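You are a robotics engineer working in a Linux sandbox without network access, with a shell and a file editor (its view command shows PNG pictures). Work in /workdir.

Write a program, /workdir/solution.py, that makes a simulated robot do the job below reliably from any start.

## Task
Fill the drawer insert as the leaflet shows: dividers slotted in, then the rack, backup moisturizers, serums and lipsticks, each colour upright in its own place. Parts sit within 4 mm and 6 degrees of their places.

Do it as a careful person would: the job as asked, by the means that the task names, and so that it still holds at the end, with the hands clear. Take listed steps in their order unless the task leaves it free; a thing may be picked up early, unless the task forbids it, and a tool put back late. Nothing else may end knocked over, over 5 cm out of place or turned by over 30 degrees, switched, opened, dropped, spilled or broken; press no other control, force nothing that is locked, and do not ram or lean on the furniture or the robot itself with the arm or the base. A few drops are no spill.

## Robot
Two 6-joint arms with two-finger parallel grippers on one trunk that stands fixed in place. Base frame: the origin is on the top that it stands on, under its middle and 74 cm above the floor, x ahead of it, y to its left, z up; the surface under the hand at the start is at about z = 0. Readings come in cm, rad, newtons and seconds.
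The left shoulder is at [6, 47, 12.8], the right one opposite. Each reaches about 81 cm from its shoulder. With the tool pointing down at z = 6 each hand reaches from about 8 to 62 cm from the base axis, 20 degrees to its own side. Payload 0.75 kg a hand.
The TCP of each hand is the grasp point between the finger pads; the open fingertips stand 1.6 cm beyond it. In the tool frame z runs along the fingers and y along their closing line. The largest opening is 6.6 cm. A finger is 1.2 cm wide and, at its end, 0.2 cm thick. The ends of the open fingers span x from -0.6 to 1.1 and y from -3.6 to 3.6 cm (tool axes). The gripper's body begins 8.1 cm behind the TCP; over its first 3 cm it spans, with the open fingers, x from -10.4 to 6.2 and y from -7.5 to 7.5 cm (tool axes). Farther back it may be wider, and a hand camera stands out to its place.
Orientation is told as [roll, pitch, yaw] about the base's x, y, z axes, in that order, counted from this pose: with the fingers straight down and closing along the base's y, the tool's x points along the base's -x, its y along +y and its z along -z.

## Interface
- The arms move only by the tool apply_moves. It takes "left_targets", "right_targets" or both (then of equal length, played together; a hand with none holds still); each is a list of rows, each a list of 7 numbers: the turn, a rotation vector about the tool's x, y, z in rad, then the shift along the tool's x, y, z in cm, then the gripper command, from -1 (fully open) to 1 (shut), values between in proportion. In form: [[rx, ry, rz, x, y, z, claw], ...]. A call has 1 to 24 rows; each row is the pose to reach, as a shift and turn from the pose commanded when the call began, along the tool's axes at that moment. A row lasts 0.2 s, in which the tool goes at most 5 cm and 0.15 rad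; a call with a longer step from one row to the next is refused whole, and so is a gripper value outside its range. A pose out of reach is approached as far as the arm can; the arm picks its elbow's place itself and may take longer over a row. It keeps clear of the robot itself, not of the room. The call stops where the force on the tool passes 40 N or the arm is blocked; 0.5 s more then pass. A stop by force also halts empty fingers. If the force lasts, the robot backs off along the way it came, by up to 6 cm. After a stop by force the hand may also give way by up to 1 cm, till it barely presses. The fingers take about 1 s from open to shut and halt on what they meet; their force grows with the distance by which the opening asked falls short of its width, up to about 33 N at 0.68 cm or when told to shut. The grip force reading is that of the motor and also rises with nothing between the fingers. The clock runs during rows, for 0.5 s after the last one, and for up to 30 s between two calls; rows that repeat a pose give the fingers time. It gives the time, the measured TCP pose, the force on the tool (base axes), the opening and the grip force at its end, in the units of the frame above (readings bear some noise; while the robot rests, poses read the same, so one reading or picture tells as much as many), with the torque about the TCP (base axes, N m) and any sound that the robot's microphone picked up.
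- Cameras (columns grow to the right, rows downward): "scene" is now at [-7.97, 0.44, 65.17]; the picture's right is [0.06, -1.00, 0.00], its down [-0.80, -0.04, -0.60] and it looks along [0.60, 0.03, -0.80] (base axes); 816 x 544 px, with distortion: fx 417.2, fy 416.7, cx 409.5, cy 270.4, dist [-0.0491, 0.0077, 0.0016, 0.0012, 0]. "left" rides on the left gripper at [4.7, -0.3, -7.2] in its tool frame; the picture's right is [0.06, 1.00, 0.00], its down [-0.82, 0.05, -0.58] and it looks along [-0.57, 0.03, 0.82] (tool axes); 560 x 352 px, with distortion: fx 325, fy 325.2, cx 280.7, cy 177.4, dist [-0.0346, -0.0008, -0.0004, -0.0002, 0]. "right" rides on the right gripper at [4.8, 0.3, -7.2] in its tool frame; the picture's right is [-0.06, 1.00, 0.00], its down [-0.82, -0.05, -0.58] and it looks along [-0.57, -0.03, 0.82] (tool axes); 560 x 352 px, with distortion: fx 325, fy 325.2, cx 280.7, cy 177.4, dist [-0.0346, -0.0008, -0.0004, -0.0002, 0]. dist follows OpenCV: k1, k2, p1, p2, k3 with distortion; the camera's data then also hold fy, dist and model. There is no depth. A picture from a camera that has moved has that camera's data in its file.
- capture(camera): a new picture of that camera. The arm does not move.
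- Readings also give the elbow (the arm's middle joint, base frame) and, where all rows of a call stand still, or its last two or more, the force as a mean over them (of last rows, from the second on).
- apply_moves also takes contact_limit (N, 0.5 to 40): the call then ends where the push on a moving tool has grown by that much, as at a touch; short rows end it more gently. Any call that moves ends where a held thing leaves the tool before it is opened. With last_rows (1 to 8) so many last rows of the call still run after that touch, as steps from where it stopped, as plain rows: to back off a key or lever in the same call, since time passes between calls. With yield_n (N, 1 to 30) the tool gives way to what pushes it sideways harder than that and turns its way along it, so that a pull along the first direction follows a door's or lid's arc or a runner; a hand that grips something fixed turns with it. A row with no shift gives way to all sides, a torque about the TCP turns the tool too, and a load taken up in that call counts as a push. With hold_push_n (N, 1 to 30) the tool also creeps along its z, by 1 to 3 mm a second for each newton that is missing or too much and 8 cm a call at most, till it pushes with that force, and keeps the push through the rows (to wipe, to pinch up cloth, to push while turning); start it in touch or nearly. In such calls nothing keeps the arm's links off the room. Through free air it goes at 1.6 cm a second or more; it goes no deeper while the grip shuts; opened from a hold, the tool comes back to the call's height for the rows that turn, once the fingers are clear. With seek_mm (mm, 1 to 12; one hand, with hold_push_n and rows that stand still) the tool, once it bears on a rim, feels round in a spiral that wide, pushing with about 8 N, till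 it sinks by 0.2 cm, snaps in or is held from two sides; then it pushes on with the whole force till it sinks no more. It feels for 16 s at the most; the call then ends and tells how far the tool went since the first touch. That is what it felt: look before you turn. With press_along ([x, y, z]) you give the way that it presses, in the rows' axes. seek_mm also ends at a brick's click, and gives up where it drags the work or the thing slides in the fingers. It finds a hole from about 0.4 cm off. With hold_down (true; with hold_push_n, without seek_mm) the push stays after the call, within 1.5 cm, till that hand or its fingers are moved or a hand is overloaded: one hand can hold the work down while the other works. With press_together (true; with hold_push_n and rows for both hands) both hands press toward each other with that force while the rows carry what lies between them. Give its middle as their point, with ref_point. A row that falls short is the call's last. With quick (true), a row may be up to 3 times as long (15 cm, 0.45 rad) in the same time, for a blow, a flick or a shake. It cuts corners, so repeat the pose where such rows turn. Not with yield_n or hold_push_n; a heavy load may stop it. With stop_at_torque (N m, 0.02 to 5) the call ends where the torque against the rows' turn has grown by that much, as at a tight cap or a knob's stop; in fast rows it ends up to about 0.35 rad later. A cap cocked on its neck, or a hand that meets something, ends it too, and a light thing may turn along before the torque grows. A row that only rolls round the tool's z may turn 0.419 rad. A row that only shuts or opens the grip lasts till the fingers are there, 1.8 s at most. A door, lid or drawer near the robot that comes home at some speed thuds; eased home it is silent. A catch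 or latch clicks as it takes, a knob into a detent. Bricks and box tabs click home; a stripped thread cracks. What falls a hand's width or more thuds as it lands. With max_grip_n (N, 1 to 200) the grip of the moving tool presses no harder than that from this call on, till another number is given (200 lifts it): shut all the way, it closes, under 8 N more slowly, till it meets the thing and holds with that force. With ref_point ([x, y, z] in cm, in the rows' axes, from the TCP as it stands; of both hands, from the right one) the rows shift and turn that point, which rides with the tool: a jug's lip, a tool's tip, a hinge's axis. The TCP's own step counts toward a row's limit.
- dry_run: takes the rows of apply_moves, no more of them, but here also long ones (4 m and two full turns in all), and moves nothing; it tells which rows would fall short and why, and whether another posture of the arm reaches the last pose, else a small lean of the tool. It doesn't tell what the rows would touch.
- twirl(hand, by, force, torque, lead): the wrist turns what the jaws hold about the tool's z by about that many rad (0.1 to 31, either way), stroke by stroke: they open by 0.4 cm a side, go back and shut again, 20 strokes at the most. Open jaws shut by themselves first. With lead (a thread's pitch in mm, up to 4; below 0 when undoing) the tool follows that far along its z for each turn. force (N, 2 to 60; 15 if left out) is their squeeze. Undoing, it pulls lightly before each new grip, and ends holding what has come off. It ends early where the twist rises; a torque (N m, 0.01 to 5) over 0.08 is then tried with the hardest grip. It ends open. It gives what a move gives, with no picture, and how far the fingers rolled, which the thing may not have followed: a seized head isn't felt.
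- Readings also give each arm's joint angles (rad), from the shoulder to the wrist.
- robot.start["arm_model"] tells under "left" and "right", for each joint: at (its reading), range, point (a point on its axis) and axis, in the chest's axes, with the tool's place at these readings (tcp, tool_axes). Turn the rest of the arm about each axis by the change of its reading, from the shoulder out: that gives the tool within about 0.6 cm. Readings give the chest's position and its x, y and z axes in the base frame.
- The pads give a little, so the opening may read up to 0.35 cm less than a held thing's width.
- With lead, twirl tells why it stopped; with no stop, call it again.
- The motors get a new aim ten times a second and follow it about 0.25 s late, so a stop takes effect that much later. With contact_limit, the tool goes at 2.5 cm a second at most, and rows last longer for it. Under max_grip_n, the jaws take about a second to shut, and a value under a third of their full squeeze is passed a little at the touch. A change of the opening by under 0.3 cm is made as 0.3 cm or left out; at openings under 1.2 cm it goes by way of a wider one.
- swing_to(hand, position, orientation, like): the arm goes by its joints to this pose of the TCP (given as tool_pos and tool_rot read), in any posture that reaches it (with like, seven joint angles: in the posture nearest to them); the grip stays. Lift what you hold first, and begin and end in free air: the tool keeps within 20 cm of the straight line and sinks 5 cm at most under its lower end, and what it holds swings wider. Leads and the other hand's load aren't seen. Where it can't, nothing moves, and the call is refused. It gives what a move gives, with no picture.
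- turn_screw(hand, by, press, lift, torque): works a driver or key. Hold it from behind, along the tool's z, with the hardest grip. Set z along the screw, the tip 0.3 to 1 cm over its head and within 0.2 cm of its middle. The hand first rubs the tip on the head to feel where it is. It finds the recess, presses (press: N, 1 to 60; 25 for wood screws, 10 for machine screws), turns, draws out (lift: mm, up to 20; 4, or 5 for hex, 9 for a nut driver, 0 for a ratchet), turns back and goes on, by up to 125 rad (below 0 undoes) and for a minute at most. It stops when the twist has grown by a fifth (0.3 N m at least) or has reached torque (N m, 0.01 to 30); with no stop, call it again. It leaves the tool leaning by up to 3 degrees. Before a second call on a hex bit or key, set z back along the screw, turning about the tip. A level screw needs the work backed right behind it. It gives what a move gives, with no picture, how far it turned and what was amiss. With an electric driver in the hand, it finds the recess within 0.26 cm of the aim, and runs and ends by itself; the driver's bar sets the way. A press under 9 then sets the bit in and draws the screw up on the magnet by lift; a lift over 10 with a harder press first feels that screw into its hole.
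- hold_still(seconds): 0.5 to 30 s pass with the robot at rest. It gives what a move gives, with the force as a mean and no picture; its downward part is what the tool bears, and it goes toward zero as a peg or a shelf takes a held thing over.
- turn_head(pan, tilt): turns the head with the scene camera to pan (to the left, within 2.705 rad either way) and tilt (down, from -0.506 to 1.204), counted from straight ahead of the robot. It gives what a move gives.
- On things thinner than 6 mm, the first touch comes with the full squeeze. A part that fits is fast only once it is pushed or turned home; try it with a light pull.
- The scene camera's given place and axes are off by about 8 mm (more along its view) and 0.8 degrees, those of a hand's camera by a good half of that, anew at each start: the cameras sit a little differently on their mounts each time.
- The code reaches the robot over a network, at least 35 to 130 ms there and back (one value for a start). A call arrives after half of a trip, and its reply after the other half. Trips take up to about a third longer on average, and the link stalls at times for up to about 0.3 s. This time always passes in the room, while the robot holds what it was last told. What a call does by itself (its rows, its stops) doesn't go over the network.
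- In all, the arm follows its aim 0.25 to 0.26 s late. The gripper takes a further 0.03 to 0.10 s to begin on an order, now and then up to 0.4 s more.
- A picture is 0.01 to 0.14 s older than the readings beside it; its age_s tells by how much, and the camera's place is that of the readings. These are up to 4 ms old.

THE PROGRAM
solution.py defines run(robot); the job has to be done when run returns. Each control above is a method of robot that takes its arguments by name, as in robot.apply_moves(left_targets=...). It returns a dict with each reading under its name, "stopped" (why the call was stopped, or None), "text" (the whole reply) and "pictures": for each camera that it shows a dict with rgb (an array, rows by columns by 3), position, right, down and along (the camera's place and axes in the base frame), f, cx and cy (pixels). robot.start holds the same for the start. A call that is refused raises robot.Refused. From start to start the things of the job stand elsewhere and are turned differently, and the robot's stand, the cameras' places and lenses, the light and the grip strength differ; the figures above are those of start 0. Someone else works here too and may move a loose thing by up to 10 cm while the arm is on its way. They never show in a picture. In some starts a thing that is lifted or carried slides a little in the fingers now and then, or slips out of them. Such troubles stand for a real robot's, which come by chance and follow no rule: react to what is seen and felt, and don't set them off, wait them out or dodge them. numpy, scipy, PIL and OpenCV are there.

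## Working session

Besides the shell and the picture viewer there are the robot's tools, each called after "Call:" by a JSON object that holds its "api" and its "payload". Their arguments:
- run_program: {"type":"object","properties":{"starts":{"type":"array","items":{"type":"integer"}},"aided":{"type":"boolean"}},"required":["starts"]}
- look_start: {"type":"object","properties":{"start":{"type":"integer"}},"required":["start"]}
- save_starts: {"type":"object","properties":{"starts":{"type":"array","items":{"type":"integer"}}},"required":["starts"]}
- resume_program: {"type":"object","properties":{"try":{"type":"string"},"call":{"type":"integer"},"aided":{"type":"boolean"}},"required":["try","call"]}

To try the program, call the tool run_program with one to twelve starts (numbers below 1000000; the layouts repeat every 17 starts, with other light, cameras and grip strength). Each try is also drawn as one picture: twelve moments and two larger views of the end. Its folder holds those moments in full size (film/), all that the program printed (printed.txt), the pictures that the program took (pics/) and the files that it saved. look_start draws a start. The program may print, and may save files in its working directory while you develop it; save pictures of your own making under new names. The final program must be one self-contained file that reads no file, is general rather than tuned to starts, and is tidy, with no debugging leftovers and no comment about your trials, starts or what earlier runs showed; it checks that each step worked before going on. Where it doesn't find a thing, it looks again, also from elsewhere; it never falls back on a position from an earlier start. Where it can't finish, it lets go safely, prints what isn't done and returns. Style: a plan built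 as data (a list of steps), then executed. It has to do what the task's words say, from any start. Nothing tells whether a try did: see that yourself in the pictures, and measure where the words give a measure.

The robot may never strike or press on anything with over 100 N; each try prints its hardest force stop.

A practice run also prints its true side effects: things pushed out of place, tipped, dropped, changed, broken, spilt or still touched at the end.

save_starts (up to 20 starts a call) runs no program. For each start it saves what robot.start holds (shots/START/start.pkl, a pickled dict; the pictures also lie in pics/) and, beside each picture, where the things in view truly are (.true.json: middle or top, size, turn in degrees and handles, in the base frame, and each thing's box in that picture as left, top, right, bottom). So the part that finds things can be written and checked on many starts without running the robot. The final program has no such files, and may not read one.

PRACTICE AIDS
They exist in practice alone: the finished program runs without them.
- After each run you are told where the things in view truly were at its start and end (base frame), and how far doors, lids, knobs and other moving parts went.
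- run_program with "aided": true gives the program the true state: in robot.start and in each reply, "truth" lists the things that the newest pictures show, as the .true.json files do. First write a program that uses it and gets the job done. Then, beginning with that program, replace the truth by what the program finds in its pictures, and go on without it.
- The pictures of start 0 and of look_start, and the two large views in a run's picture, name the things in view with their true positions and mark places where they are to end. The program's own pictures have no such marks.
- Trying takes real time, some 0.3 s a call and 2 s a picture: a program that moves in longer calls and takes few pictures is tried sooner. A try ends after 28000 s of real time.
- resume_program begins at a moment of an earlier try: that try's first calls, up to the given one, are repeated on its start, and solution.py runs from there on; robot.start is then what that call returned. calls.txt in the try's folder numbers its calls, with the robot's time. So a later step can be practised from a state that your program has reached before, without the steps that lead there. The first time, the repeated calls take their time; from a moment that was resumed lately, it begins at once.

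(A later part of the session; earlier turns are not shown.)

```bash
cd /workdir; cat src/g_arm.py src/k_a_places.py src/k_grasps.py
```

```text
# ----------------------------------------------------------------------------
# Moving an arm
# ----------------------------------------------------------------------------

FOOT_DOUBT = spread((0.55, 0.3, 0.15), (0.003, 0.005, 0.007))
JOINT_DOUBT = spread((0.009, 0.007, 0.006), (0.04, 0.03, 0.045))
FLEX_DOUBT = spread(0.1, 0.004)
FLEX_REACH = 1.0
MOUNT_DOUBT = spread((0.35, 0.35, 0.45), 0.006)

# Friction: how far a joint's aim has to lead it, upward and downward.
LEAD_UP = np.array([0.003, 0.006, 0.008, 0.002, 0.004, 0.003])
LEAD_DOWN = np.array([-0.003, -0.02, -0.006, -0.002, -0.005, -0.003])
LEAD_REST = (LEAD_UP + LEAD_DOWN) / 2
STILL = 0.002
# Coming from here, each joint has taken up its friction in the way that it does on the way down.
RUN_UP = np.array([0.01, -0.035, -0.02, 0.01, 0.055, 0.012])
ROWS_PER_CALL, ROW_SHIFT, ROW_TURN = 24, 4.0, 0.12


class Trouble(Exception):
    """Something didn't go as planned; the step may be tried again."""


class Arm:
    def __init__(self, robot, beliefs, side):
        self.robot, self.side = robot, side
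        self.joints = Joints(Frame(beliefs, None, pose(SHOULDERS[side]), FOOT_DOUBT), side, JOINT_DOUBT)
        self.tool = Frame(beliefs, self.joints, doubt=FLEX_DOUBT)
        self.told_mount = inverse(read_pose(robot.start, side)) @ told_pose(robot.start['pictures'][side])
        self.camera = Frame(beliefs, self.tool, self.told_mount, MOUNT_DOUBT)
        self.fingers = {s: Frame(beliefs, self.tool, shape=shape) for s, shape in FINGERS.items()}
        self.read(robot.start)
        self.aim, self.sag, self.claw, self.load = self.q, np.zeros(6), -1.0, None

    @property
    def q(self):
        return self.joints.q

    def _update(self, T):
        for frame in self.camera.beliefs.frames:
            if frame.parent is self.camera:
                frame.attach(None)
        q = backward(self.side, T)
        kept = np.exp(-norm(q - self.q) / FLEX_REACH)
        self.tool.local = nudged(pose(), kept * offset(self.tool.local, pose()))
        self.tool.fade(kept, FLEX_DOUBT)
        self.joints.q = q

    def read(self, reply):
        self._update(read_pose(reply, self.side))
        self.gap, self.force = reply[self.side + '_finger_gap'], np.array(reply[self.side + '_ft_force'])
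        for s, finger in self.fingers.items():
            finger.local = finger_pose(s, self.gap)

    def read_picture(self, picture):
        self._update(told_pose(picture) @ inverse(self.told_mount))

    def tool_at(self, q):
        """Where the tool truly is at these joint readings."""
        return self.joints.at(q) @ self.tool.local

    def solve(self, T):
        """The joint readings at which the tool truly is at T."""
        return self.joints.solve(T @ inverse(self.tool.local))

    def parts(self, q=None, gap=None):
        q = self.q if q is None else q
        return arm_parts(self.side, q + self.joints.local, self.tool_at(q), self.gap if gap is None else gap)

    def skin(self, q, gap=None, whole=False):
        """Points on the hand and the forearm, or on the whole arm."""
        upper, fore, _ = links(self.side, q + self.joints.local)
        parts = [apply(self.tool_at(q), hand_skin(self.gap if gap is None else gap)), apply(fore, LIMBS[1].skin(2.0))]
        return np.concatenate(parts + [apply(upper, LIMBS[0].skin(2.0))] * whole)

    def _send(self, aims, **options):
        """Plays joint aims as rows, in as few calls as the limits allow. Returns why it stopped early."""
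        aims = list(aims)
        while aims:
            start, rows = inverse(forward(self.side, self.aim)), []
            while aims and len(rows) < ROWS_PER_CALL and (not rows or norm(rows[-1][:3]) < 2.2):
                step = offset(forward(self.side, aims[0]), forward(self.side, self.aim))
                share = 1 / np.ceil(max(norm(step[:3]) / ROW_SHIFT, norm(step[3:]) / ROW_TURN, 1))
                self.aim = aims.pop(0) if share == 1 else self.aim + share * (aims[0] - self.aim)
                T = start @ forward(self.side, self.aim)
                rows.append(np.r_[rot_log(T[:3, :3]), T[:3, 3], self.claw].tolist())
            reply = self.robot.apply_moves(**{self.side + '_targets': rows}, **options)
            self.read(reply)
            note('move', self.side, len(rows), self.aim, self.q, self.gap, self.force, reply['stopped'], reply['text'])  #DBG
            short = norm(offset(forward(self.side, self.aim), forward(self.side, self.q))[:3]) > 3.0
            if reply['stopped'] or short:
                self.aim = self.q if reply['stopped'] else self.aim
                return reply['stopped'] or 'the arm fell short'
        return None

    def follow(self, path, **options):
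        """Follows a path of joint readings, with the aims leading by the joints' friction and sag."""
        aims, anchor, lead = [], self.q.copy(), LEAD_REST.copy()
        for q in path:
            change = q - anchor
            pull = np.clip(change / STILL, -1, 1)
            moving = np.abs(pull) == 1
            lead = np.where(moving | (np.abs(lead - LEAD_REST) < (LEAD_UP - LEAD_REST) * 0.999),
                            LEAD_REST + pull * (LEAD_UP - LEAD_REST), lead)
            anchor = np.where(moving, q, anchor)
            aims.append(q + lead + self.sag)
        stopped = self._send(aims, **options)
        if stopped:
            raise Trouble(f'the {self.side} arm was stopped: {stopped}')

    def approach(self, T, learn):
        """Comes down to a pose in free air, always in the same way; a share of the miss is put down to sag."""
        q = self.solve(T)
        self.follow(self.sweep(q + RUN_UP) + [q + share * RUN_UP for share in (1.0, 0.7, 0.45, 0.25, 0.1, 0.0)])
        self.sag = np.clip(self.sag + learn * (q - self.q), -0.03, 0.03)

    def line(self, T, pace=2.5, start=None):
        """A straight, eased path of the tool, at about pace cm a row."""
        start = self.tool.T if start is None else start
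        step = offset(T, start)
        count = int(np.ceil(max(norm(step[:3]), 25 * norm(step[3:])) / pace + 0.5))
        return [self.solve(nudged(start, step * t)) for t in eased(count)]

    def sweep(self, q, start=None):
        """An eased path by the joints."""
        start = self.q if start is None else start
        poses = [forward(self.side, start + t * (q - start)) for t in np.linspace(0, 1, 7)]
        steps = np.array([offset(b, a) for a, b in zip(poses, poses[1:])])
        length = np.sum(np.maximum(np.linalg.norm(steps[:, :3], axis=1) / ROW_SHIFT, np.linalg.norm(steps[:, 3:], axis=1) / ROW_TURN))
        return [start + t * (q - start) for t in eased(int(1.15 * length + 2.5))]

    def set_gap(self, gap, **options):
        self.claw = float(np.clip(1 - 2 * gap / FULL_GAP, -1, 1))
        self._send([self.aim] * 2, **options)


def eased(count):
    """Shares of a way, in steps that grow at first and shrink at last."""
    speed = np.minimum(np.minimum(np.arange(count) + 1, count - np.arange(count)), 3)
    return np.cumsum(speed) / speed.sum()


# ----------------------------------------------------------------------------
# Where the leaflet puts the parts
# ----------------------------------------------------------------------------

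CELLS = (10.65, 3.55, -3.55, -10.65)
JAR_ROW, SERUM_ROW, RACK_ROW = 6.19, -0.24, -6.91
ACROSS = rot_z(np.pi / 2)


class Place(namedtuple('Place', 'base seat entry')):
    """A thing's pose in the frame of a base, and the height above it at which the thing first meets walls."""

    def at(self, rise):
        return self.base.T @ shifted(self.seat, rise * UP)


def in_insert(world, x, y, R=None):
    return Place(world.insert, pose((x, y, FLOOR), R), RIM - FLOOR)


def short_divider_places(world):
    return [in_insert(world, LONG_GROOVES[0] - SHORT_NOTCHES[1], y) for y in SHORT_GROOVES]


def in_rack(world, hole):
    return Place(world.rack, pose((hole * HOLE_PITCH, 0.0, HOLE_FLOOR)), RACK_HEIGHT - HOLE_FLOOR)


def is_free(world, place):
    return all(norm(thing.T[:3, 3] - place.at(0.0)[:3, 3]) > 1.5 for thing in world.known([place.base]))
# ----------------------------------------------------------------------------
# Choosing an arm and a grasp
# ----------------------------------------------------------------------------

# The thing's width, the opening to approach with, how far the tips pass a spot, the spots (x, z),
# and how far above its seat the thing is let go.
Grip = namedtuple('Grip', 'width opening depth spots drop')
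GRIPS = {
    'long divider': Grip(2 * DIVIDER_HALF, 1.8, 0.7, [(-1.2, 1.6), (1.2, 1.6)], 0.0),
    'short divider': Grip(2 * DIVIDER_HALF, 1.8, 0.7, [(-2.6, 1.7), (-1.9, 1.7), (2.4, 1.7), (3.2, 1.7)], 0.0),
    'rack': Grip(2 * RACK_HALF[1], 6.2, 0.6, [(0.0, 3.4), (0.0, 3.6)], 0.6),
    'jar': Grip(5.4, FULL_GAP, 0.7, [(0.0, 3.95), (0.0, 4.25)], 0.05),
    'serum': Grip(3.58, 5.0, 0.7, [(0.0, 4.1)], 0.0),
    'lipstick': Grip(1.84, 3.2, 0.35, [(0.0, 5.2)], 0.1),
}
LEANS = np.radians([0, 10, -10, 20, -20, 30, -30, 38, -38, 45, -45, 52, -52, 60, -60, 90, -90])
STEEPEST_LEAN = 1.06
ROUND_SPINS = 16
LIFT = 4.5
LEAST_CLEARANCE = 0.2
MOVE_COST = 4.0

# A hold is a grasp on a thing at one place. T is the thing's pose, turned to whichever of its like sides suits.
Hold = namedtuple('Hold', 'cost T')
Move = namedtuple('Move', 'cost arm grasp start place')


def grasps(thing):
    """Poses of the tool in the thing's frame at which the thing stays clear of the palm."""
    grip, palm = GRIPS[thing.kind], cKDTree(PALM.skin(0.6))
    flips = (0.0, np.pi) if KINDS[thing.kind].turns == 1 else (0.0,)
    poses = [pose((x, 0, z), rot_z(flip) @ rot_y(-lean) @ TOOL_DOWN) @ pose(grip.depth * UP - TIP[:3, 3])
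             for (x, z), lean, flip in product(grip.spots, LEANS, flips)]
    return [G for G in poses if palm.query(apply(inverse(G), thing.shape.skin(0.6)))[0].min() > 0.8]


def like_poses(thing, T):
    """The poses that can't be told from this one. The first pose of a round thing has its y level."""
    turns = KINDS[thing.kind].turns
    if not turns and T[2, 2] < 0.99:
        T = T @ pose(R=rot_z(np.arctan2(T[2, 1], T[2, 0])))
    return [T @ pose(R=rot_z(a)) for a in np.linspace(0, 2 * np.pi, turns or ROUND_SPINS, endpoint=False)]


class Planner:
    """Finds the cheapest way to bring a thing to a goal, if need be by way of places where it is set down."""

    def __init__(self, world, thing):
        self.world, self.thing, self.obstacles = world, thing, Obstacles(world, [thing])
        self.grip = GRIPS[thing.kind]
        self.grasps, self.skin = grasps(thing), hand_skin(self.grip.opening)
        self.keys, self._holds = list(product(world.arms.values(), range(len(self.grasps)))), {}

    def strain(self, arm, tool):
        """How awkward a pose is for an arm."""
        lean = angle_between(tool[:3, 2], -UP)
        if lean > STEEPEST_LEAN or abs(tool[2, 1]) > 0.3:
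            return np.inf
        q, above = arm.solve(tool), arm.solve(shifted(tool, LIFT * UP))
        if not (reachable(self.world, arm, q, 0.08) and reachable(self.world, arm, above, 0.05)):
            return np.inf
        return (lean / 0.6) ** 2 + 8 * max(0.0, 1.0 - above[2]) ** 2 + 8 * max(0.0, 0.3 - leeway(q)) ** 2 + 0.12 * (q[5] ** 2 + q[3] ** 2)

    def crowding(self, tool):
        """How near the open hand comes to anything else."""
        points = apply(tool, self.skin)
        low = points[points[:, 2] < 4.0]
        heights = np.r_[low[:, 2] - self.world.ground(low[:, :2]), 9.0]
        clearance = self.obstacles.clearance(points, 1.2)
        return 5 * (1.2 - clearance) ** 2 if min(clearance, heights.min()) > LEAST_CLEARANCE else np.inf

    def hold(self, T, key):
        if (T.tobytes(), key) not in self._holds:
            arm, grasp = key[0], self.grasps[key[1]]
            best = Hold(np.inf, None)
            for strain, like in sorted(((self.strain(arm, like @ grasp), like) for like in like_poses(self.thing, T)), key=lambda x: x[0]):
                if strain >= best.cost:
                    break
                best = min(best, Hold(strain + self.crowding(like @ grasp), like), key=lambda hold: hold.cost)
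            self._holds[T.tobytes(), key] = best
        return self._holds[T.tobytes(), key]

    def move(self, start, place):
        """The best way to do it with one grasp."""
        best, goal = Move(np.inf, None, None, None, None), place.at(self.grip.drop)
        for key in self.keys:
            there = self.hold(goal, key)
            if MOVE_COST + there.cost < best.cost:
                here = self.hold(start, key)
                if MOVE_COST + here.cost + there.cost < best.cost:
                    turned = place._replace(seat=place.seat @ inverse(goal) @ there.T)
                    best = Move(MOVE_COST + here.cost + there.cost, key[0], self.grasps[key[1]], here.T, turned)
        return best

    def first_move(self, place, stops):
        """The first move of the cheapest way. stops yields the places for the last stop, and for the one before."""
        best = self.move(self.thing.T, place)
        onward, total = [(0.0, place)], best.cost
        for moves, group in enumerate(stops, 2):
            if total < moves * (MOVE_COST + 0.5):
                break
            group = [(min(cost + self.move(stop.at(0.0), then).cost for cost, then in onward), stop) for stop in group]
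            for cost, stop in sorted(group, key=lambda pair: pair[0]):
                if cost + MOVE_COST < total:
                    move = self.move(self.thing.T, stop)
                    total, best = min((total, best), (cost + move.cost, move), key=lambda pair: pair[0])
                    onward.append((cost, stop))
        note('MOVE', self.thing.name, total, best.cost, best.arm and (best.arm.side, best.grasp[:3, 3], best.place.at(0)[:3, 3]))  #DBG
        if best.arm is None:
            raise Trouble(f'neither hand can get at the {self.thing.name}')
        return best


def free_spots(world, thing, count):
    """Level places with room around them, where both arms reach."""
    grid = np.array(list(product(np.arange(13.0, 34.0, 1.5), np.arange(-25.0, 40.0, 1.5))))
    ring = np.array([(np.cos(a), np.sin(a)) for a in np.arange(8) * np.pi / 4]) * (thing.shape.high[0] + 1.2)
    levels = world.ground((grid[:, None] + ring).reshape(-1, 2)).reshape(len(grid), -1)
    points = np.c_[grid, levels[:, 0]]
    room = cKDTree(world.skins([thing])[:, :2]).query(grid)[0]
    merit = np.minimum(room, 7.0) - 0.08 * np.hypot(grid[:, 0] - 22.0, grid[:, 1])
    merit[(np.ptp(levels, axis=1) > 0.05) | (levels[:, 0] > 1.3 * MAT_HEIGHT) | (room < thing.shape.high[0] + 1.5)] = -np.inf
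    for _ in range(count):
        best = int(np.argmax(merit))
        if merit[best] > -np.inf:
            yield points[best]
        merit[np.linalg.norm(grid - grid[best], axis=1) < 10.0] = -np.inf


def stops(world, thing):
    """Where a thing may be set down on its way: upright, and before that lying with its foot away from a shoulder."""
    if thing.kind == 'short divider':
        yield [place for place in short_divider_places(world) if is_free(world, place)]
    elif not KINDS[thing.kind].turns:
        spots, stance, on_mat = list(free_spots(world, thing, 3)), KINDS[thing.kind].stances[1], inverse(world.mat.T)
        yield [Place(world.mat, on_mat @ pose(p), 0.0) for p in spots]
        yield [Place(world.mat, on_mat @ pose(p + stance.lift * UP, rot_z(heading(shoulder - p)) @ stance.R) @ pose(-thing.shape.middle), 0.0)
               for p in spots[:2] for shoulder in SHOULDERS.values()]
```

```bash
cd /workdir; cat src/h_world.py src/b_parts.py src/b_r_things.py
```

```text
# ----------------------------------------------------------------------------
# The world as the robot believes it to be
# ----------------------------------------------------------------------------

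HEAD_DOUBT = spread(0.9, 0.013)
SHOT_DOUBT = spread(0.015, 0.0007)
SHOTS_KEPT = 20

Match = namedtuple('Match', 'merit support count gain T beliefs')


class Thing(Frame):
    def __init__(self, beliefs, name, kind):
        super().__init__(beliefs, shape=KINDS[kind].build(name))
        self.name, self.kind, self.found, self.placed = name, kind, False, False

    @property
    def middle(self):
        return apply(self.T, self.shape.middle)

    def relabel(self, T):
        """Takes a pose that differs only by which of the like sides is called the front."""
        self.local = self.local @ inverse(self.T) @ T


class World:
    def __init__(self, robot):
        self.robot, self.beliefs, self.random = robot, Beliefs(), np.random.default_rng(0)
        self.arms = {side: Arm(robot, self.beliefs, side) for side in SHOULDERS}
        self.things = {name: Thing(self.beliefs, name, kind) for name, kind in INVENTORY}
        self.mat, self.insert, self.rack = (self.things[name] for name in ('mat', 'insert', 'rack'))
        self.head, self.unexplored, self.room = Frame(self.beliefs), True, pose((36.0, 0.0, 0.0))
        self.shots = [Frame(self.beliefs) for _ in range(SHOTS_KEPT)]

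    def other(self, arm):
        return next(other for other in self.arms.values() if other is not arm)

    def known(self, without=()):
        return [thing for thing in self.things.values() if thing.found and thing not in without]

    def of_kind(self, kind):
        return [thing for thing in self.things.values() if thing.kind == kind]

    def skins(self, without=()):
        """Points all over the things that rest on the table or the mat."""
        things = self.known([self.mat, *without, *(arm.load for arm in self.arms.values())])
        return np.concatenate([apply(t.T, t.shape.skin(0.25)) for t in things] + [[(0.0, 0.0, -9.0)]])

    def ground(self, xy):
        """The height of the table, the mat or the insert's floor at these places."""
        level = np.zeros(len(xy))
        for thing, half, height in ((self.mat, MAT_HALF, MAT_HEIGHT), (self.insert, INNER, FLOOR)):
            if thing.found:
                T = thing.T
                level[np.all(np.abs((xy - T[:2, 3]) @ T[:2, :2]) < half, 1)] = T[2, 3] + height
        return level

    @property
    def wall(self):
        return self.room[1, 3] + WALL

    def fixtures(self):
        return [Placed(shape, self.room) for shape in FURNITURE] + [Placed(shape, pose()) for shape in FEET]

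    def aim_head(self, pan, tilt):
        self.robot.turn_head(pan=pan, tilt=tilt)
        self.robot.hold_still(seconds=0.5)
        self.head.reset(told_pose(self.robot.capture(camera='scene')['pictures']['scene']), HEAD_DOUBT)

    def look(self, *cameras):
        views = []
        for camera in cameras:
            picture = self.robot.capture(camera=camera)['pictures'][camera]
            note('PIC', camera, '-')  #DBG
            if camera in self.arms:
                self.arms[camera].read_picture(picture)
            self.shots.append(self.shots.pop(0))
            self.shots[-1].reset(pose(), SHOT_DOUBT, self.arms[camera].camera if camera in self.arms else self.head)
            views.append(View(picture, self.shots[-1], camera, {side: (arm.q, arm.gap) for side, arm in self.arms.items()}))
        return views

    def scene(self, view, without=()):
        """The placed shapes that a view shows: the things first."""
        shapes = [Placed(thing.shape, thing.T) for thing in self.known(without)]
        shapes += [Placed(TABLE, self.room)] + self.fixtures()
        for side, (q, gap) in view.postures.items():
            arm = self.arms[side]
            tool = view.T @ inverse(arm.camera.local) if side == view.camera else arm.tool_at(q)
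            shapes += arm_parts(side, q + arm.joints.local, tool, gap)
        return shapes

    def fit(self, views, things, rounds=3, tries=1):
        """Fits things to views; of several tries the best is kept."""
        pairs, before, results = list(product(views, things)), self.beliefs.save(), []
        for seed in range(tries):
            self.beliefs.restore(before)
            fit = Fit(self.beliefs, pairs, self.scene, rounds, seed)
            results.append((fit.support()[0], fit, self.beliefs.save()))
        _, fit, after = max(results, key=lambda result: result[0])
        self.beliefs.restore(after)
        return fit

    def weigh(self, views, thing, others, guesses):
        """Fits a thing from each guess (pose, doubt) and keeps the best. Returns its edges' support and their count."""
        before, results = self.beliefs.save(), []
        for T, doubt in guesses:
            self.beliefs.restore(before)
            thing.local = thing.local @ inverse(thing.T) @ T
            thing.loosen(doubt)
            fit = self.fit(views, dict.fromkeys([thing, *others]))
            support, count = fit.support(thing)
            note('WATCH', thing.name, '/'.join('%.2f(%d)' % fit.support(thing, v) for v in views), 'all %.2f' % fit.support()[0], 'moved', norm(fit.moved))  #DBG
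            results.append(((support - 0.3) * count, support, count, self.beliefs.save()))
        _, support, count, after = max(results, key=lambda result: result[0])
        self.beliefs.restore(after)
        return support, count

    def support(self, views, thing, step=3.0):
        """For points on a thing's visible edges, how well the views bear them out where the thing is believed to be."""
        each = [np.zeros(0)]
        for edges in (Edges(view, thing, self.scene(view), step) for view in views):
            if len(edges):
                edges.search(4)
                each.append(edges.support())
        return np.concatenate(each)

    def check_way_round(self, thing, views):
        """Turns a thing end for end, if its edges fit better so."""
        as_it_is, merits = thing.local, []
        choices = [as_it_is, as_it_is @ pose(R=rot_z(np.pi))]
        for thing.local in choices:
            merits.append(np.sum(self.support(views, thing, 1.0) - 0.45))
        note('SEARCH', 'WAY', thing.name, np.round(merits, 1))  #DBG
        thing.local = choices[int(np.argmax(merits))]

    def _rest_doubt(self, thing, T, propped):
        """How far a thing may be from a guess: if it lies level, or if it is propped up."""
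        corners, size = apply(T, thing.shape.skin(2.0))[:, :2], thing.shape.radius
        yaw, tilt = min(0.25, 0.8 / size), min(0.25, 0.4 * (1 + propped) / size)
        if propped or thing is self.insert or np.ptp(self.ground(np.r_[corners + 0.4, corners - 0.4])) > 0.1:
            doubt = spread(0.4, (tilt, tilt, yaw))
        else:
            doubt = spread((0.4, 0.4, 0.03), (0.004, 0.004, yaw))
        if thing.kind == 'rack' and not propped:
            doubt[:3, :3] += np.outer(T[:3, 0], T[:3, 0]) * (0.3 * HOLE_PITCH) ** 2
        return doubt

    def fit_mat(self, views, T):
        """The mat's edges are rounded, so they aren't allowed to correct the cameras."""
        before, self.mat.found = self.beliefs.save(), True
        self.mat.reset(T, spread((0.8, 2.5, 0.0), (0.0, 0.0, 0.02)))
        support = self.fit(views, [self.mat], 4).support()[0]
        T = self.mat.T
        self.beliefs.restore(before)
        self.mat.reset(T, spread(0.0, 0.0))
        self.mat.found, self.room = support > 0.15, pose(T[:3, 3])
        note('SEARCH', 'mat', T[:2, 3], support)  #DBG

    def _search_holder(self, holder, views, evidences):
        """A holder is easiest to find together with its dividers."""
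        bare, holder.shape = holder.shape, holder_shape(HOLDERS[holder.kind], filled=True)
        self._search(holder, views, evidences)
        holder.shape = bare

    def _free_slots(self, thing):
        slots = [self.things[name].T @ pose((0, y, 0)) for name, holder in HOLDERS.items()
                 if holder.holds == thing.kind and self.things[name].found for y in holder.slots]
        return [T for T in slots if all(norm(other.T[:3, 3] - T[:3, 3]) > 1.5 for other in self.of_kind(thing.kind) if other.found)]

    def _search(self, thing, views, evidences):
        """Looks for one thing. Of the likely poses, the one whose colours and edges fit best is taken."""
        search = Search(thing.shape, KINDS[thing.kind], evidences, self.ground, self.random)
        before, results, taken = self.beliefs.save(), [], cKDTree(self.skins([thing]))

        def attempt(T, propped=False, expected=False):
            self.beliefs.restore(before)
            doubt = self._rest_doubt(thing, T, propped)
            thing.reset(T, doubt)
            support, count = self.fit(views, [thing]).support()
            thing.unpin(T, doubt)
            gain, area = search.score(thing.T)
            if np.mean(taken.query(apply(thing.T, thing.shape.skin(1.0)), distance_upper_bound=0.4)[0] < 0.4) > 0.4:
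                support = gain = 0.0
            elif expected and norm(offset(thing.T, T)[:3]) < 0.8:
                gain = max(gain, 0.2 * area)
            merit = 0.3 * gain + (support - 0.3) * count * np.clip(0.4 + 3 * gain / max(area, 1.0), 0.0, 1.0)
            note('ATTEMPT', thing.name, apply(T, thing.shape.middle), thing.middle, thing.T[2, 2], heading(thing.T[:3, 0] + thing.T[:3, 2]), support, count, gain)  #DBG
            results.append(Match(merit - propped * (0.04 * abs(merit) + 6), support, count, gain / max(area, 1.0), thing.T, self.beliefs.save()))
            results.sort(key=lambda match: -match.merit)

        least = 0.5 * search.score(search.poses[0])[0]
        thing.found = True
        for T in self._free_slots(thing):
            attempt(T, expected=True)
        for T in search.poses[:1] + [T for T in search.poses[1:4] if search.score(T)[0] >= least]:
            attempt(T)
        for T in search.twins(results[0].T):
            attempt(T)
        if results[0].support < 0.55 and thing is not self.insert:
            attempt(results[0].T, propped=True)
        best = results[0]
        thing.found = best.count >= 12 and best.gain > 0.02 and best.support + 0.25 * min(best.gain, 1.0) > 0.6
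        self.beliefs.restore(best.beliefs if thing.found else before)
        note('SEARCH', thing.name, thing.found, thing.middle, f'tilt {np.degrees(angle_between(thing.T[:3, 2], UP)):.0f} sup {best.support:.2f} n {best.count} gain {best.gain:.2f}', np.round([r[0] for r in results]))  #DBG

    def find(self, things, views):
        """Looks for things all over the table. Returns those that weren't found."""
        for thing in things:
            thing.found = False
        evidences = None
        for thing in things:
            evidences = evidences or [Evidence(view, self.scene(view)) for view in views]
            if thing is self.mat:
                self.fit_mat(views, Search(thing.shape, KINDS['mat'], evidences, self.ground, self.random).poses[0])
            elif thing.kind in HOLDERS:
                self._search_holder(thing, views, evidences)
            else:
                self._search(thing, views, evidences)
            if thing in (self.mat, self.insert):
                evidences = None
            elif thing.found:
                for evidence in evidences:
                    evidence.add(Placed(thing.shape, thing.T))
        return [thing for thing in things if not thing.found]
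# Every part has its origin under its middle. The insert's x points to its back wall.
PAINT = 0.004
RIM, FLOOR = 3.7, 0.8
OUTER, INNER = (10.3, 14.9), (9.42, 14.0)
GROOVE_DEPTH, GROOVE_HALF = 0.41, 0.237
LONG_GROOVES, SHORT_GROOVES = (2.755, -3.24), (7.1, 0.0, -7.1)
DIVIDER_HALF, DIVIDER_HEIGHT, NOTCH_HALF = 0.21, 2.8, 0.26
LONG_HALF, SHORT_HALF, SHORT_NOTCHES = 14.33, 7.05, (-5.9, 0.1)
RACK_HALF, RACK_HEIGHT, HOLE_PITCH, HOLE_FLOOR = (13.8, 2.32), 4.1, 5.2, 0.6
MAT_HALF, MAT_HEIGHT = (16.3, 43.7), 0.9

Holder = namedtuple('Holder', 'holds length slots bars half')
HOLDERS = {'long holder': Holder('long divider', LONG_HALF, (1.72, -1.72), 10.6, 3.45),
           'short holder': Holder('short divider', SHORT_HALF, (3.5, 0.0, -3.5), 4.47, 5.25)}


def insert_shape():
    (X, Y), (x, y), tall, deep = OUTER, INNER, (0.07, RIM), (FLOOR, RIM + PAINT)
    solids = [block('wood', (-x, x), (-y, y), (0.07, FLOOR)), block('label', (-X - 0.03, -X), (-4.82, 4.82), (0.87, 2.96))]
    for s in (1, -1):
        solids += [block('wood', (s * x, s * X), (-Y, Y), tall), block('wood', (-X, X), (s * y, s * Y), tall)]
        solids += [block('groove', (g - GROOVE_HALF, g + GROOVE_HALF), (s * (y - PAINT), s * (y + GROOVE_DEPTH)), deep)
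                   for g in LONG_GROOVES]
    solids += [block('groove', (x - PAINT, x + GROOVE_DEPTH), (g - GROOVE_HALF, g + GROOVE_HALF), deep) for g in SHORT_GROOVES]
    return Shape(*solids)


def divider_shape(half, notches, notches_up):
    halves = [(0.0, DIVIDER_HEIGHT / 2), (DIVIDER_HEIGHT / 2, DIVIDER_HEIGHT)]
    whole, notched = halves if notches_up else halves[::-1]
    ends = [-half] + [x + s * NOTCH_HALF for x in sorted(notches) for s in (-1, 1)] + [half]
    across = (-DIVIDER_HALF, DIVIDER_HALF)
    return Shape(block('divider', (-half, half), across, whole),
                 *[block('divider', span, across, notched) for span in zip(ends[::2], ends[1::2])])


def rack_shape():
    (x, y), z = RACK_HALF, RACK_HEIGHT
    return Shape(block('rack', (-x, x), (-y, y), (0.0, z)),
                 *[cone('hole', (z - 0.05, z + 0.05), 1.2, x=k * HOLE_PITCH) for k in range(-2, 3)])


def jar_shape(paint):
    return Shape(cone(paint, (0.15, 3.0), 2.66), cone(paint, (3.0, 4.7), 2.7), cone(paint, (4.7, 4.8), 2.7, 2.6))


def serum_shape(paint):
    return Shape(cone(paint, (0.07, 5.1), 1.79), cone(paint, (5.1, 5.8), 1.79, 1.02), cone('steel', (5.8, 7.05), 1.02),
                 cone('rubber', (7.05, 8.45), 0.57), cone('rubber', (8.45, 9.0), 0.57, 0.35))


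def lipstick_shape(paint):
    return Shape(cone(paint, (0.0, 2.72), 0.89), cone('gold', (2.72, 3.27), 0.92), cone(paint, (3.27, 7.43), 0.92))


def holder_shape(holder, filled=False):
    bars = [block('holder', (x - 0.8, x + 0.8), (-holder.half, holder.half), (0.0, 0.93)) for x in (holder.bars, -holder.bars)]
    dividers = [block('divider', (-holder.length, holder.length), (y - DIVIDER_HALF, y + DIVIDER_HALF), (0.0, DIVIDER_HEIGHT))
                for y in holder.slots]
    return Shape(*bars, *dividers * filled)


def mat_shape():
    x, y = MAT_HALF
    return Shape(block('mat', (-x, x), (-y, y), (MAT_HEIGHT - 0.1, MAT_HEIGHT)))


# The work place, from the middle of the mat: the table, the leaflet and the bin behind it, and a wall to the left.
TABLE = Shape(block('table', (-41.0, 37.0), (-60.5, 57.5), (-3.0, 0.0)))
FURNITURE = [Shape(block('unknown', (17.1, 39.0), (6.5, 53.5), (0.0, 28.0), (30.0, 39.0))),
             Shape(block('unknown', (20.6, 42.0), (-63.5, -25.5), (0.0, 13.0), (17.6, 44.0), (-65.5, -21.5)))]
WALL = 58.0
WORK_AREA = np.array([[-3.0, -70.0], [64.0, 66.0]])

# The camera's stand and the feet of the arms.
FEET = [Shape(cone('stand', (0.0, 1.5), 5.6), block('stand', (-3.0, 3.5), (-3.2, 3.2), (1.5, 45.0), (-14.0, -8.0)))]
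FEET += [Shape(cone('robot', (0.0, 1.2), 11.2, x=6.0, y=y), cone('robot', (1.2, 16.0), 6.3, x=6.0, y=y),
               block('robot', (-13.0, 0.0), (y - 5.5, y + 5.5), (0.0, 9.0))) for y in (47.0, -47.0)]
# A stance is a way to rest on a level surface: the turn from upright, and the origin's height.
Stance = namedtuple('Stance', 'R lift')
UPRIGHT = Stance(np.eye(3), 0.0)


def lying(radius):
    return Stance(rot_y(np.pi / 2), radius)


def flat(half):
    return [Stance(rot_x(s * np.pi / 2), half) for s in (1, -1)]


# build makes the shape from a name; turns counts the yaws that look alike (0 for round things).
Kind = namedtuple('Kind', 'build stances turns')
KINDS = {
    'mat': Kind(lambda name: mat_shape(), [UPRIGHT], 2),
    'insert': Kind(lambda name: insert_shape(), [UPRIGHT], 1),
    'rack': Kind(lambda name: rack_shape(), [UPRIGHT], 2),
    'long divider': Kind(lambda name: divider_shape(LONG_HALF, SHORT_GROOVES, True), [UPRIGHT], 2),
    'short divider': Kind(lambda name: divider_shape(SHORT_HALF, SHORT_NOTCHES, False), [UPRIGHT], 1),
    'long holder': Kind(lambda name: holder_shape(HOLDERS[name]), [UPRIGHT], 2),
    'short holder': Kind(lambda name: holder_shape(HOLDERS[name]), [UPRIGHT], 2),
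    'jar': Kind(jar_shape, [UPRIGHT, lying(2.7)], 0),
    'serum': Kind(serum_shape, [UPRIGHT, lying(1.79)], 0),
    'lipstick': Kind(lipstick_shape, [UPRIGHT, lying(0.92)], 0),
}

# The leaflet's colours, from left to right.
JARS = ('white', 'blue', 'pink', 'green')
SERUMS = ('brown', 'black', 'yellow', 'teal')
LIPSTICKS = ('red', 'pink', 'orange', 'purple', 'black')

# The names and kinds of all things, large ones first.
INVENTORY = ([(kind, kind) for kind in ('mat', 'insert', 'rack')]
             + [(f'{c} jar', 'jar') for c in JARS]
             + [(kind, kind) for kind in HOLDERS] + [(f'long divider {k}', 'long divider') for k in (1, 2)]
             + [(f'short divider {k}', 'short divider') for k in (1, 2, 3)]
             + [(f'{c} serum', 'serum') for c in SERUMS] + [(f'{c} lipstick', 'lipstick') for c in LIPSTICKS])
```

```bash
cd /workdir; cat dev/n.sh dev/debug.py dev/x_all.py dev/rerun.py dev/build.py; cat src/a_geometry.py | grep -n "^def \|^class " ; cat src/c_beliefs.py
```

```text
#!/bin/bash
# n.sh RUN FROM TO [grep -v pattern]
awk -v a=$2 -v b=$3 '{n=substr($1,2)+0} n>=a&&n<=b' /workdir/runs/$1/notes.txt | grep -v -E "\] (PIC|move|ATTEMPT${4:+|$4})" | sed 's/long divider /LD/g; s/short divider /SD/g;s/  */ /g; s/\[ /[/g; s/ \]/]/g; s/REPORT //; s/belief-truth/b-t/; s/ sd \[[^]]*\]//; s/off seat/off/; s/\([^0-9]\)0\./\1./g' | cut -c1-200
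import pickle as _pickle, time as _time
_LOG=[None];_REC=[None]
def note(*a):
    if _LOG[0] is None: _LOG[0]=open('notes.txt','w')
    with np.printoptions(precision=3,suppress=True,linewidth=250):
        print(f'[{_REC[0].n}]',*[round(float(x),3) if isinstance(x,float) else x for x in a if not(isinstance(x,str) and '_tool_pos' in x)],file=_LOG[0],flush=True)
_TRUE_NAMES={'insert':'drawer insert','jar':'backup moisturizer','serum':'face serum','rack':'lipstick rack'}
def true_of(thing):
    c=[t for t in _REC[0].truth if t['name']==_TRUE_NAMES.get(thing.kind,thing.kind)]
    t=min(c,key=lambda t:norm(t['centre']-thing.middle),default=None)
    return t if t and norm(t['centre']-thing.middle)<2.5 else None
def report(world,label,thing,base=None,seat=None):
    out=[]
    if base is not None:
        d=offset(inverse(base.T)@thing.T,seat);out+=['off seat',d[:3].round(2),np.degrees(d[3:]).round(1),'sd',np.sqrt(np.diag(world.beliefs.doubt(thing,base)))[:3].round(2)]
    t,i=true_of(thing),true_of(world.insert)
    if t and i:
        out+=['belief-truth',(thing.middle-world.insert.middle-np.array(t['centre'])+i['centre']).round(2),'true',t['centre'],t['yaw'],t['tilt'],'insert',i['centre'],i['yaw']]
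    note('REPORT',label,thing.name,*out)
def snapshot(world):
    F=world.beliefs.frames;ix=lambda f:None if f is None else F.index(f)
    return dict(cov=world.beliefs.cov.copy(),frames=[(ix(f.parent),f.local) for f in F],shots=[ix(f) for f in world.shots],
        things={n:{k:v for k,v in vars(t).items() if k not in('beliefs','parent','shape','local','slot')} for n,t in world.things.items()},
        arms={s:(a.q,a.sag,a.aim,a.claw,a.gap,ix(a.load),a.told_mount) for s,a in world.arms.items()},room=world.room,unexplored=world.unexplored,random=_pickle.dumps(world.random))
def revive(world,s):
    F=world.beliefs.frames;fr=lambda i:None if i is None else F[i]
    world.beliefs.cov=s['cov'].copy()
    for f,(p,l) in zip(F,s['frames']): f.parent,f.local=fr(p),l
    world.shots=[F[i] for i in s['shots']]
    for n,v in s['things'].items(): vars(world.things[n]).update(v)
    for k,a in world.arms.items(): a.joints.q,a.sag,a.aim,a.claw,a.gap,l,a.told_mount=s['arms'][k];a.load=fr(l)
    world.room,world.unexplored,world.random=s['room'],s['unexplored'],_pickle.loads(s['random'])
def checkpoint(world,label):
    note('CHECKPOINT',label,'cpu',_time.process_time())
    if _REC[0].f: _pickle.dump(snapshot(world),open(f'ck_{_REC[0].n}.pkl','wb'))
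class Recorder:
    def __init__(s,robot):
        s.r=robot;s.Refused=robot.Refused;s.start=robot.start;s.f=open('replies.pkl','wb');s.n=0;s.truth=[];s.keep('start',{},robot.start)
    def keep(s,name,kw,reply):
        r=dict(reply);r['pictures']={c:{k:v for k,v in p.items() if k!='rgb'} for c,p in (reply.get('pictures') or {}).items()}
        if r.get('truth') and 'scene' in r['pictures']: s.truth=r['truth']['things'] if isinstance(r['truth'],dict) else r['truth']
        _pickle.dump((name,kw,r),s.f);s.f.flush()
    def __getattr__(s,name):
        def call(**kw):
            s.n+=1
            try: reply=getattr(s.r,name)(**kw)
            except s.Refused as e:
                s.keep(name,kw,dict(refused=str(e)));raise
            s.keep(name,kw,reply);return reply
        return call
_run=run
def run(robot):
    _REC[0]=Recorder(robot)
    _run(_REC[0])
def run(robot):
    world=World(robot)
    print('missing',[t.name for t in survey(world)])
    for step in make_plan(world):
        try: do_step(world,step)
        except (Trouble,ValueError) as e:
            print(step.part,e);note('TROUBLE',e)
            if any(a.load for a in world.arms.values()): break
    checkpoint(world,'end')
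    for arm in world.arms.values():
        if not arm.load: rest(world,arm)
    print('not placed',[t.name for t in world.things.values() if t.kind in GRIPS and not t.placed])
"""rerun(run, n) -> world as at checkpoint n, with a robot that replays the try from there"""
exec(open('/workdir/dev/lib.py').read())
run=None;exec(open('/workdir/dev/debug.py').read())
QUIET=[False]
def note(*a):
    if not QUIET[0] and a[0] not in('move','PIC'):
        print(f'[{_REC[0].n}]',*[round(float(x),3) if isinstance(x,float) else x for x in a if not(isinstance(x,str) and '_tool_pos' in x)])
class End(BaseException): pass
class Player:
    class Refused(Exception): pass
    def __init__(s,run,n,until=10**6): s.t=Try(run);s.n=n;s.start=s.t.reply(0);s.f=None;s.truth=[];s.until=until
    def __getattr__(s,name):
        def call(**kw):
            s.n+=1
            if s.n>=len(s.t.calls) or s.n>s.until: raise End('end')
            nm,k,_=s.t.calls[s.n]
            if nm!=name or k.get('camera')!=kw.get('camera') or set(k)!=set(kw): raise End(f'call {s.n} was {nm} {list(k)}, now {name} {list(kw)}')
            r=s.t.reply(s.n)
            if r.get('truth') and 'scene' in r['pictures']: s.truth=r['truth']['things'] if isinstance(r['truth'],dict) else r['truth']
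            return r
        return call
def rerun(run,n=0,until=10**6):
    _REC[0]=p=Player(run,n,until);W=World(p)
    if n: revive(W,pickle.load(open(f'/workdir/runs/{run}/ck_{n}.pkl','rb')))
    return W
"""build.py [final | experiment.py]"""
import glob,sys,ast
s=''.join(open(f).read().rstrip('\n')+'\n\n\n' for f in sorted(glob.glob('/workdir/src/*.py'))).rstrip('\n')+'\n'
if sys.argv[1:]==['final']: s=''.join(l for l in s.splitlines(True) if not l.rstrip().endswith('#DBG'))
else: s+=''.join('\n'+open(f).read() for f in sys.argv[1:])+'\n'+open('/workdir/dev/debug.py').read()
ast.parse(s);open('/workdir/solution.py','w').write(s);print(len(s.splitlines()),'lines')
17:def rot_x(a):
22:def rot_y(a):
27:def rot_z(a):
32:def rot_exp(w):
36:def rot_log(R):
40:def pose(p=(0, 0, 0), R=None):
48:def inverse(T):
52:def apply(T, points):
56:def shifted(T, d):
60:def nudged(T, d):
65:def offset(T, base):
70:def lever(r):
77:def unit(v):
82:def norm(v):
86:def wrap(a):
90:def heading(v):
94:def angle_between(a, b):
98:def turn_onto(a, b):
106:def spread(shift, turn):
# ----------------------------------------------------------------------------
# Uncertain frames: arms, cameras and things share one covariance
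# ----------------------------------------------------------------------------


class Beliefs:
    def __init__(self):
        self.frames, self.cov = [], np.zeros((0, 0))

    def enrol(self, frame):
        self.frames.append(frame)
        self.cov = np.pad(self.cov, (0, 6))
        return slice(len(self.cov) - 6, len(self.cov))

    def correct(self, change):
        for frame in self.frames:
            if change[frame.slot].any():
                frame.correct(change[frame.slot])

    def observe(self, J, miss, noise):
        """Takes in that J times the change of the states is miss, give or take noise (a covariance)."""
        gain = self.cov @ J.T @ np.linalg.inv(J @ self.cov @ J.T + noise)
        self.cov = self.cov - gain @ J @ self.cov
        self.cov = (self.cov + self.cov.T) / 2
        self.correct(gain @ miss)

    def save(self):
        return self.cov.copy(), [(frame.parent, frame.local) for frame in self.frames]

    def restore(self, saved):
        self.cov = saved[0].copy()
        for frame, (parent, local) in zip(self.frames, saved[1]):
            frame.parent, frame.local = parent, local

    def doubt(self, frame, base=None):
        """The covariance of a frame's pose, in the base axes, as seen from another frame."""
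        J = frame.jacobian()
        if base is not None:
            J = J - lever(frame.T[:3, 3] - base.T[:3, 3]) @ base.jacobian()
        return J @ self.cov @ J.T


class Frame:
    """A pose relative to a parent frame. Its state is a nudge in the parent's axes."""

    def __init__(self, beliefs, parent=None, local=None, doubt=None, shape=None):
        self.beliefs, self.parent, self.shape = beliefs, parent, shape
        self.local = pose() if local is None else local
        self.slot = beliefs.enrol(self)
        if doubt is not None:
            self.loosen(doubt)

    @property
    def T(self):
        return self.local if self.parent is None else self.parent.T @ self.local

    def correct(self, change):
        self.local = nudged(self.local, change)

    def _inherited(self, parent):
        if parent is None:
            return np.zeros((6, len(self.beliefs.cov))), np.eye(6)
        T = parent.T
        return lever(self.T[:3, 3] - T[:3, 3]) @ parent.jacobian(), np.kron(np.eye(2), T[:3, :3])

    def jacobian(self):
        """How the frame is nudged in the base axes by the states of all frames."""
        J, axes = self._inherited(self.parent)
        J[:, self.slot] += axes
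        return J

    def loosen(self, doubt):
        self.beliefs.cov[self.slot, self.slot] += doubt

    def fade(self, kept, doubt):
        """Keeps only a share of what is known, and draws the rest anew from doubt."""
        cov = self.beliefs.cov
        cov[self.slot] *= kept
        cov[:, self.slot] *= kept
        self.loosen((1 - kept ** 2) * doubt)

    def reset(self, local, doubt, parent=None):
        self.parent, self.local = parent, local
        self.fade(0.0, doubt)

    def unpin(self, guess, doubt):
        """Takes back a guess of the place on the table. It came from the cameras, so it says nothing about them."""
        self.beliefs.observe(self.jacobian()[:2], (guess - self.T)[:2, 3], -1.03 * doubt[:2, :2])

    def attach(self, parent):
        """From now on the frame rides with this parent, or rests if there is none."""
        inherited, axes = self._inherited(parent)
        change = np.eye(len(self.beliefs.cov))
        change[self.slot] = axes.T @ (self.jacobian() - inherited)
        self.beliefs.cov = change @ self.beliefs.cov @ change.T
        self.local, self.parent = (self.T if parent is None else inverse(parent.T) @ self.T), parent
```

```bash
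cd /workdir; bash dev/n.sh 012_start0 46 110 | head -70; ls runs/012_start0 runs/012_start0/pics | head -40
```

```text
[48] WATCH LD1 .51(139)/.88(81) all .70 moved 2.735
[48] hover LD1 b-t [.01 .01 .05] true [25.2, 5.4, 2.3] -90.0 0 insert [39.7, 5.4, 2.8] -90.0
[49] SETTLE .26 2.324 [. . . . . .]
[50] SETTLE .204 .156 [1. -5. 4. -10. -6. 4.]
[51] SETTLE .034 .016 [2. -5. 2. -12. -4. 3.]
[52] REACHED [.034 .03 -.015 -.001 -. -.002]
[53] GRIPPED LD1 .31 [.045 .08 -.066 -.001 .002 .002]
[59] WATCH LD1 .62(136)/.67(140)/.64(91) all .69 moved 2.521
[59] above LD1 off [.21 -.09 4.3] [-.4 -.5 -.1] b-t [.08 -.07 .01] true [42.6, 5.4, 7.4] -90.0 0 insert [39.7, 5.4, 2.8] -90.0
[59] SETTLE .317 1.048 [1. -2. 1. -6. -2. 2.]
[60] SETTLE .182 .392 [-. -9. 7. -9. -8. -1.]
[61] SETTLE .106 .043 [1. -12. 12. -11. -10. -1.]
[62] SETTLE .092 .133 [1. -11. 12. -11. -10. -1.]
[63] SETTLE .154 .105 [1. -11. 11. -10. -7. -.]
[67] WATCH LD1 .65(138)/.64(156)/.63(90) all .69 moved 1.406
[67] above LD1 off [.15 -.13 3.86] [2.1 -.4 .2] b-t [.12 .03 -.04] true [42.5, 5.2, 7.0] -90.0 2 insert [39.7, 5.4, 2.8] -90.0
[67] SETTLE .311 .026 [1. -11. 12. -10. -8. -.]
[68] SETTLE .1 .052 [1. -12. 13. -10. -8. 1.]
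[69] SETTLE .038 .136 [1. -12. 12. -11. -8. 1.]
[70] DOWN [.022 -.042 -.04 -.007 .002 .002] [18.7 -20.6 .4]
[73] WATCH LD1 .62(133)/.64(158)/.63(87) all .68 moved 1.645
[73] down LD1 off [.11 -.55 2.15] [-3.2 -.3 .4] b-t [.08 -.07 .06] true [42.5, 5.0, 5.2] -90.0 3 insert [39.7, 5.4, 2.8] -90.0
[73] AGAIN
[77] WATCH LD1 .62(136)/.64(147)/.57(92) all .68 moved .935
[77] down LD1 off [-. -.22 4.06] [. -. -.1] b-t [.07 -.01 -.03] true [42.4, 5.2, 7.2] -90.0 1 insert [39.7, 5.4, 2.8] -90.0
[77] SETTLE .349 .703 [1. -12. 12. -11. -8. 1.]
[78] SETTLE .114 .081 [1. -9. 7. -10. -2. -3.]
[79] SETTLE .055 .025 [1. -9. 7. -10. -2. -1.]
[82] WATCH LD1 .63(135)/.62(156)/.59(92) all .68 moved .875
[82] above LD1 off [.08 -.09 3.82] [2.1 -.2 .2] b-t [.06 -.03 .03] true [42.5, 5.3, 6.9] -90.0 2 insert [39.7, 5.4, 2.8] -90.0
[82] SETTLE .244 .056 [1. -9. 7. -10. -2. -1.]
[83] SETTLE .19 .184 [1. -10. 6. -10. -4. .]
[84] SETTLE .108 .165 [1. -11. 10. -10. -6. 1.]
[85] SETTLE .076 .062 [1. -10. 9. -9. -6. 2.]
[86] DOWN [.069 -.044 -.053 -.001 -.001 .003] [20.4 -23. .4]
[89] WATCH LD1 .63(135)/.65(155)/.61(92) all .69 moved 1.63
[89] down LD1 off [.11 -.56 2.14] [-3.2 -.2 .4] b-t [.08 -.08 .04] true [42.5, 5.0, 5.2] -90.0 3 insert [39.7, 5.4, 2.8] -90.0
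[89] AGAIN
[93] WATCH LD1 .60(135)/.66(152)/.65(91) all .70 moved .685
[93] down LD1 off [.11 -.18 4.05] [-.1 -.1 -.1] b-t [.08 .03 -.04] true [42.5, 5.2, 7.2] -90.0 1 insert [39.7, 5.4, 2.8] -90.0
[93] SETTLE .306 .722 [1. -10. 9. -9. -6. 2.]
[94] SETTLE .123 .107 [1. -12. 12. -6. -6. 3.]
[95] SETTLE .208 .497 [1. -19. 19. -8. -14. 3.]
[96] SETTLE .163 .28 [1. -19. 22. -10. -15. 2.]
[97] SETTLE .126 .05 [1. -22. 30. -10. -19. 1.]
[101] WATCH LD1 .61(135)/.63(152)/.63(92) all .68 moved 1.116
[101] above LD1 off [.2 -.07 3.82] [2.1 -. -.] b-t [.08 -.01 .03] true [42.6, 5.3, 6.9] -90.0 2 insert [39.7, 5.4, 2.8] -90.0
[101] SETTLE .221 .038 [1. -22. 30. -10. -19. .]
[102] SETTLE .158 .301 [1. -22. 26. -9. -18. .]
[103] SETTLE .097 .381 [. -18. 21. -9. -14. -.]
[104] SETTLE .136 .158 [. -16. 19. -10. -12. .]
[105] SETTLE .025 .048 [. -15. 17. -10. -10. 1.]
[106] DOWN [-.056 -.116 -.068 -.003 -.003 .] [20.7 -25. 1.3]
[109] WATCH LD1 .62(136)/.65(156)/.61(95) all .70 moved 1.873
[109] down LD1 off [.09 -.62 2.13] [-3.3 -.3 .1] b-t [.05 -.04 .04] true [42.5, 4.9, 5.2] -90.0 3 insert [39.7, 5.4, 2.8] -90.0
[109] AGAIN
runs/012_start0:
calls.txt
ck_202.pkl
ck_45.pkl
film
film.png
notes.txt
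pics
printed.txt
replies.pkl
solution.py

runs/012_start0/pics:
000_left.json
000_left.png
000_right.json
000_right.png
000_scene.json
000_scene.png
006_scene.json
006_scene.png
007_scene.json
007_scene.png
010_left.json
010_left.png
012_left.json
012_left.png
014_left.json
014_left.png
016_left.json
016_left.png
019_left.json
019_left.png
021_left.json
021_left.png
024_left.json
024_left.png
026_left.json
026_left.png
029_left.json
```

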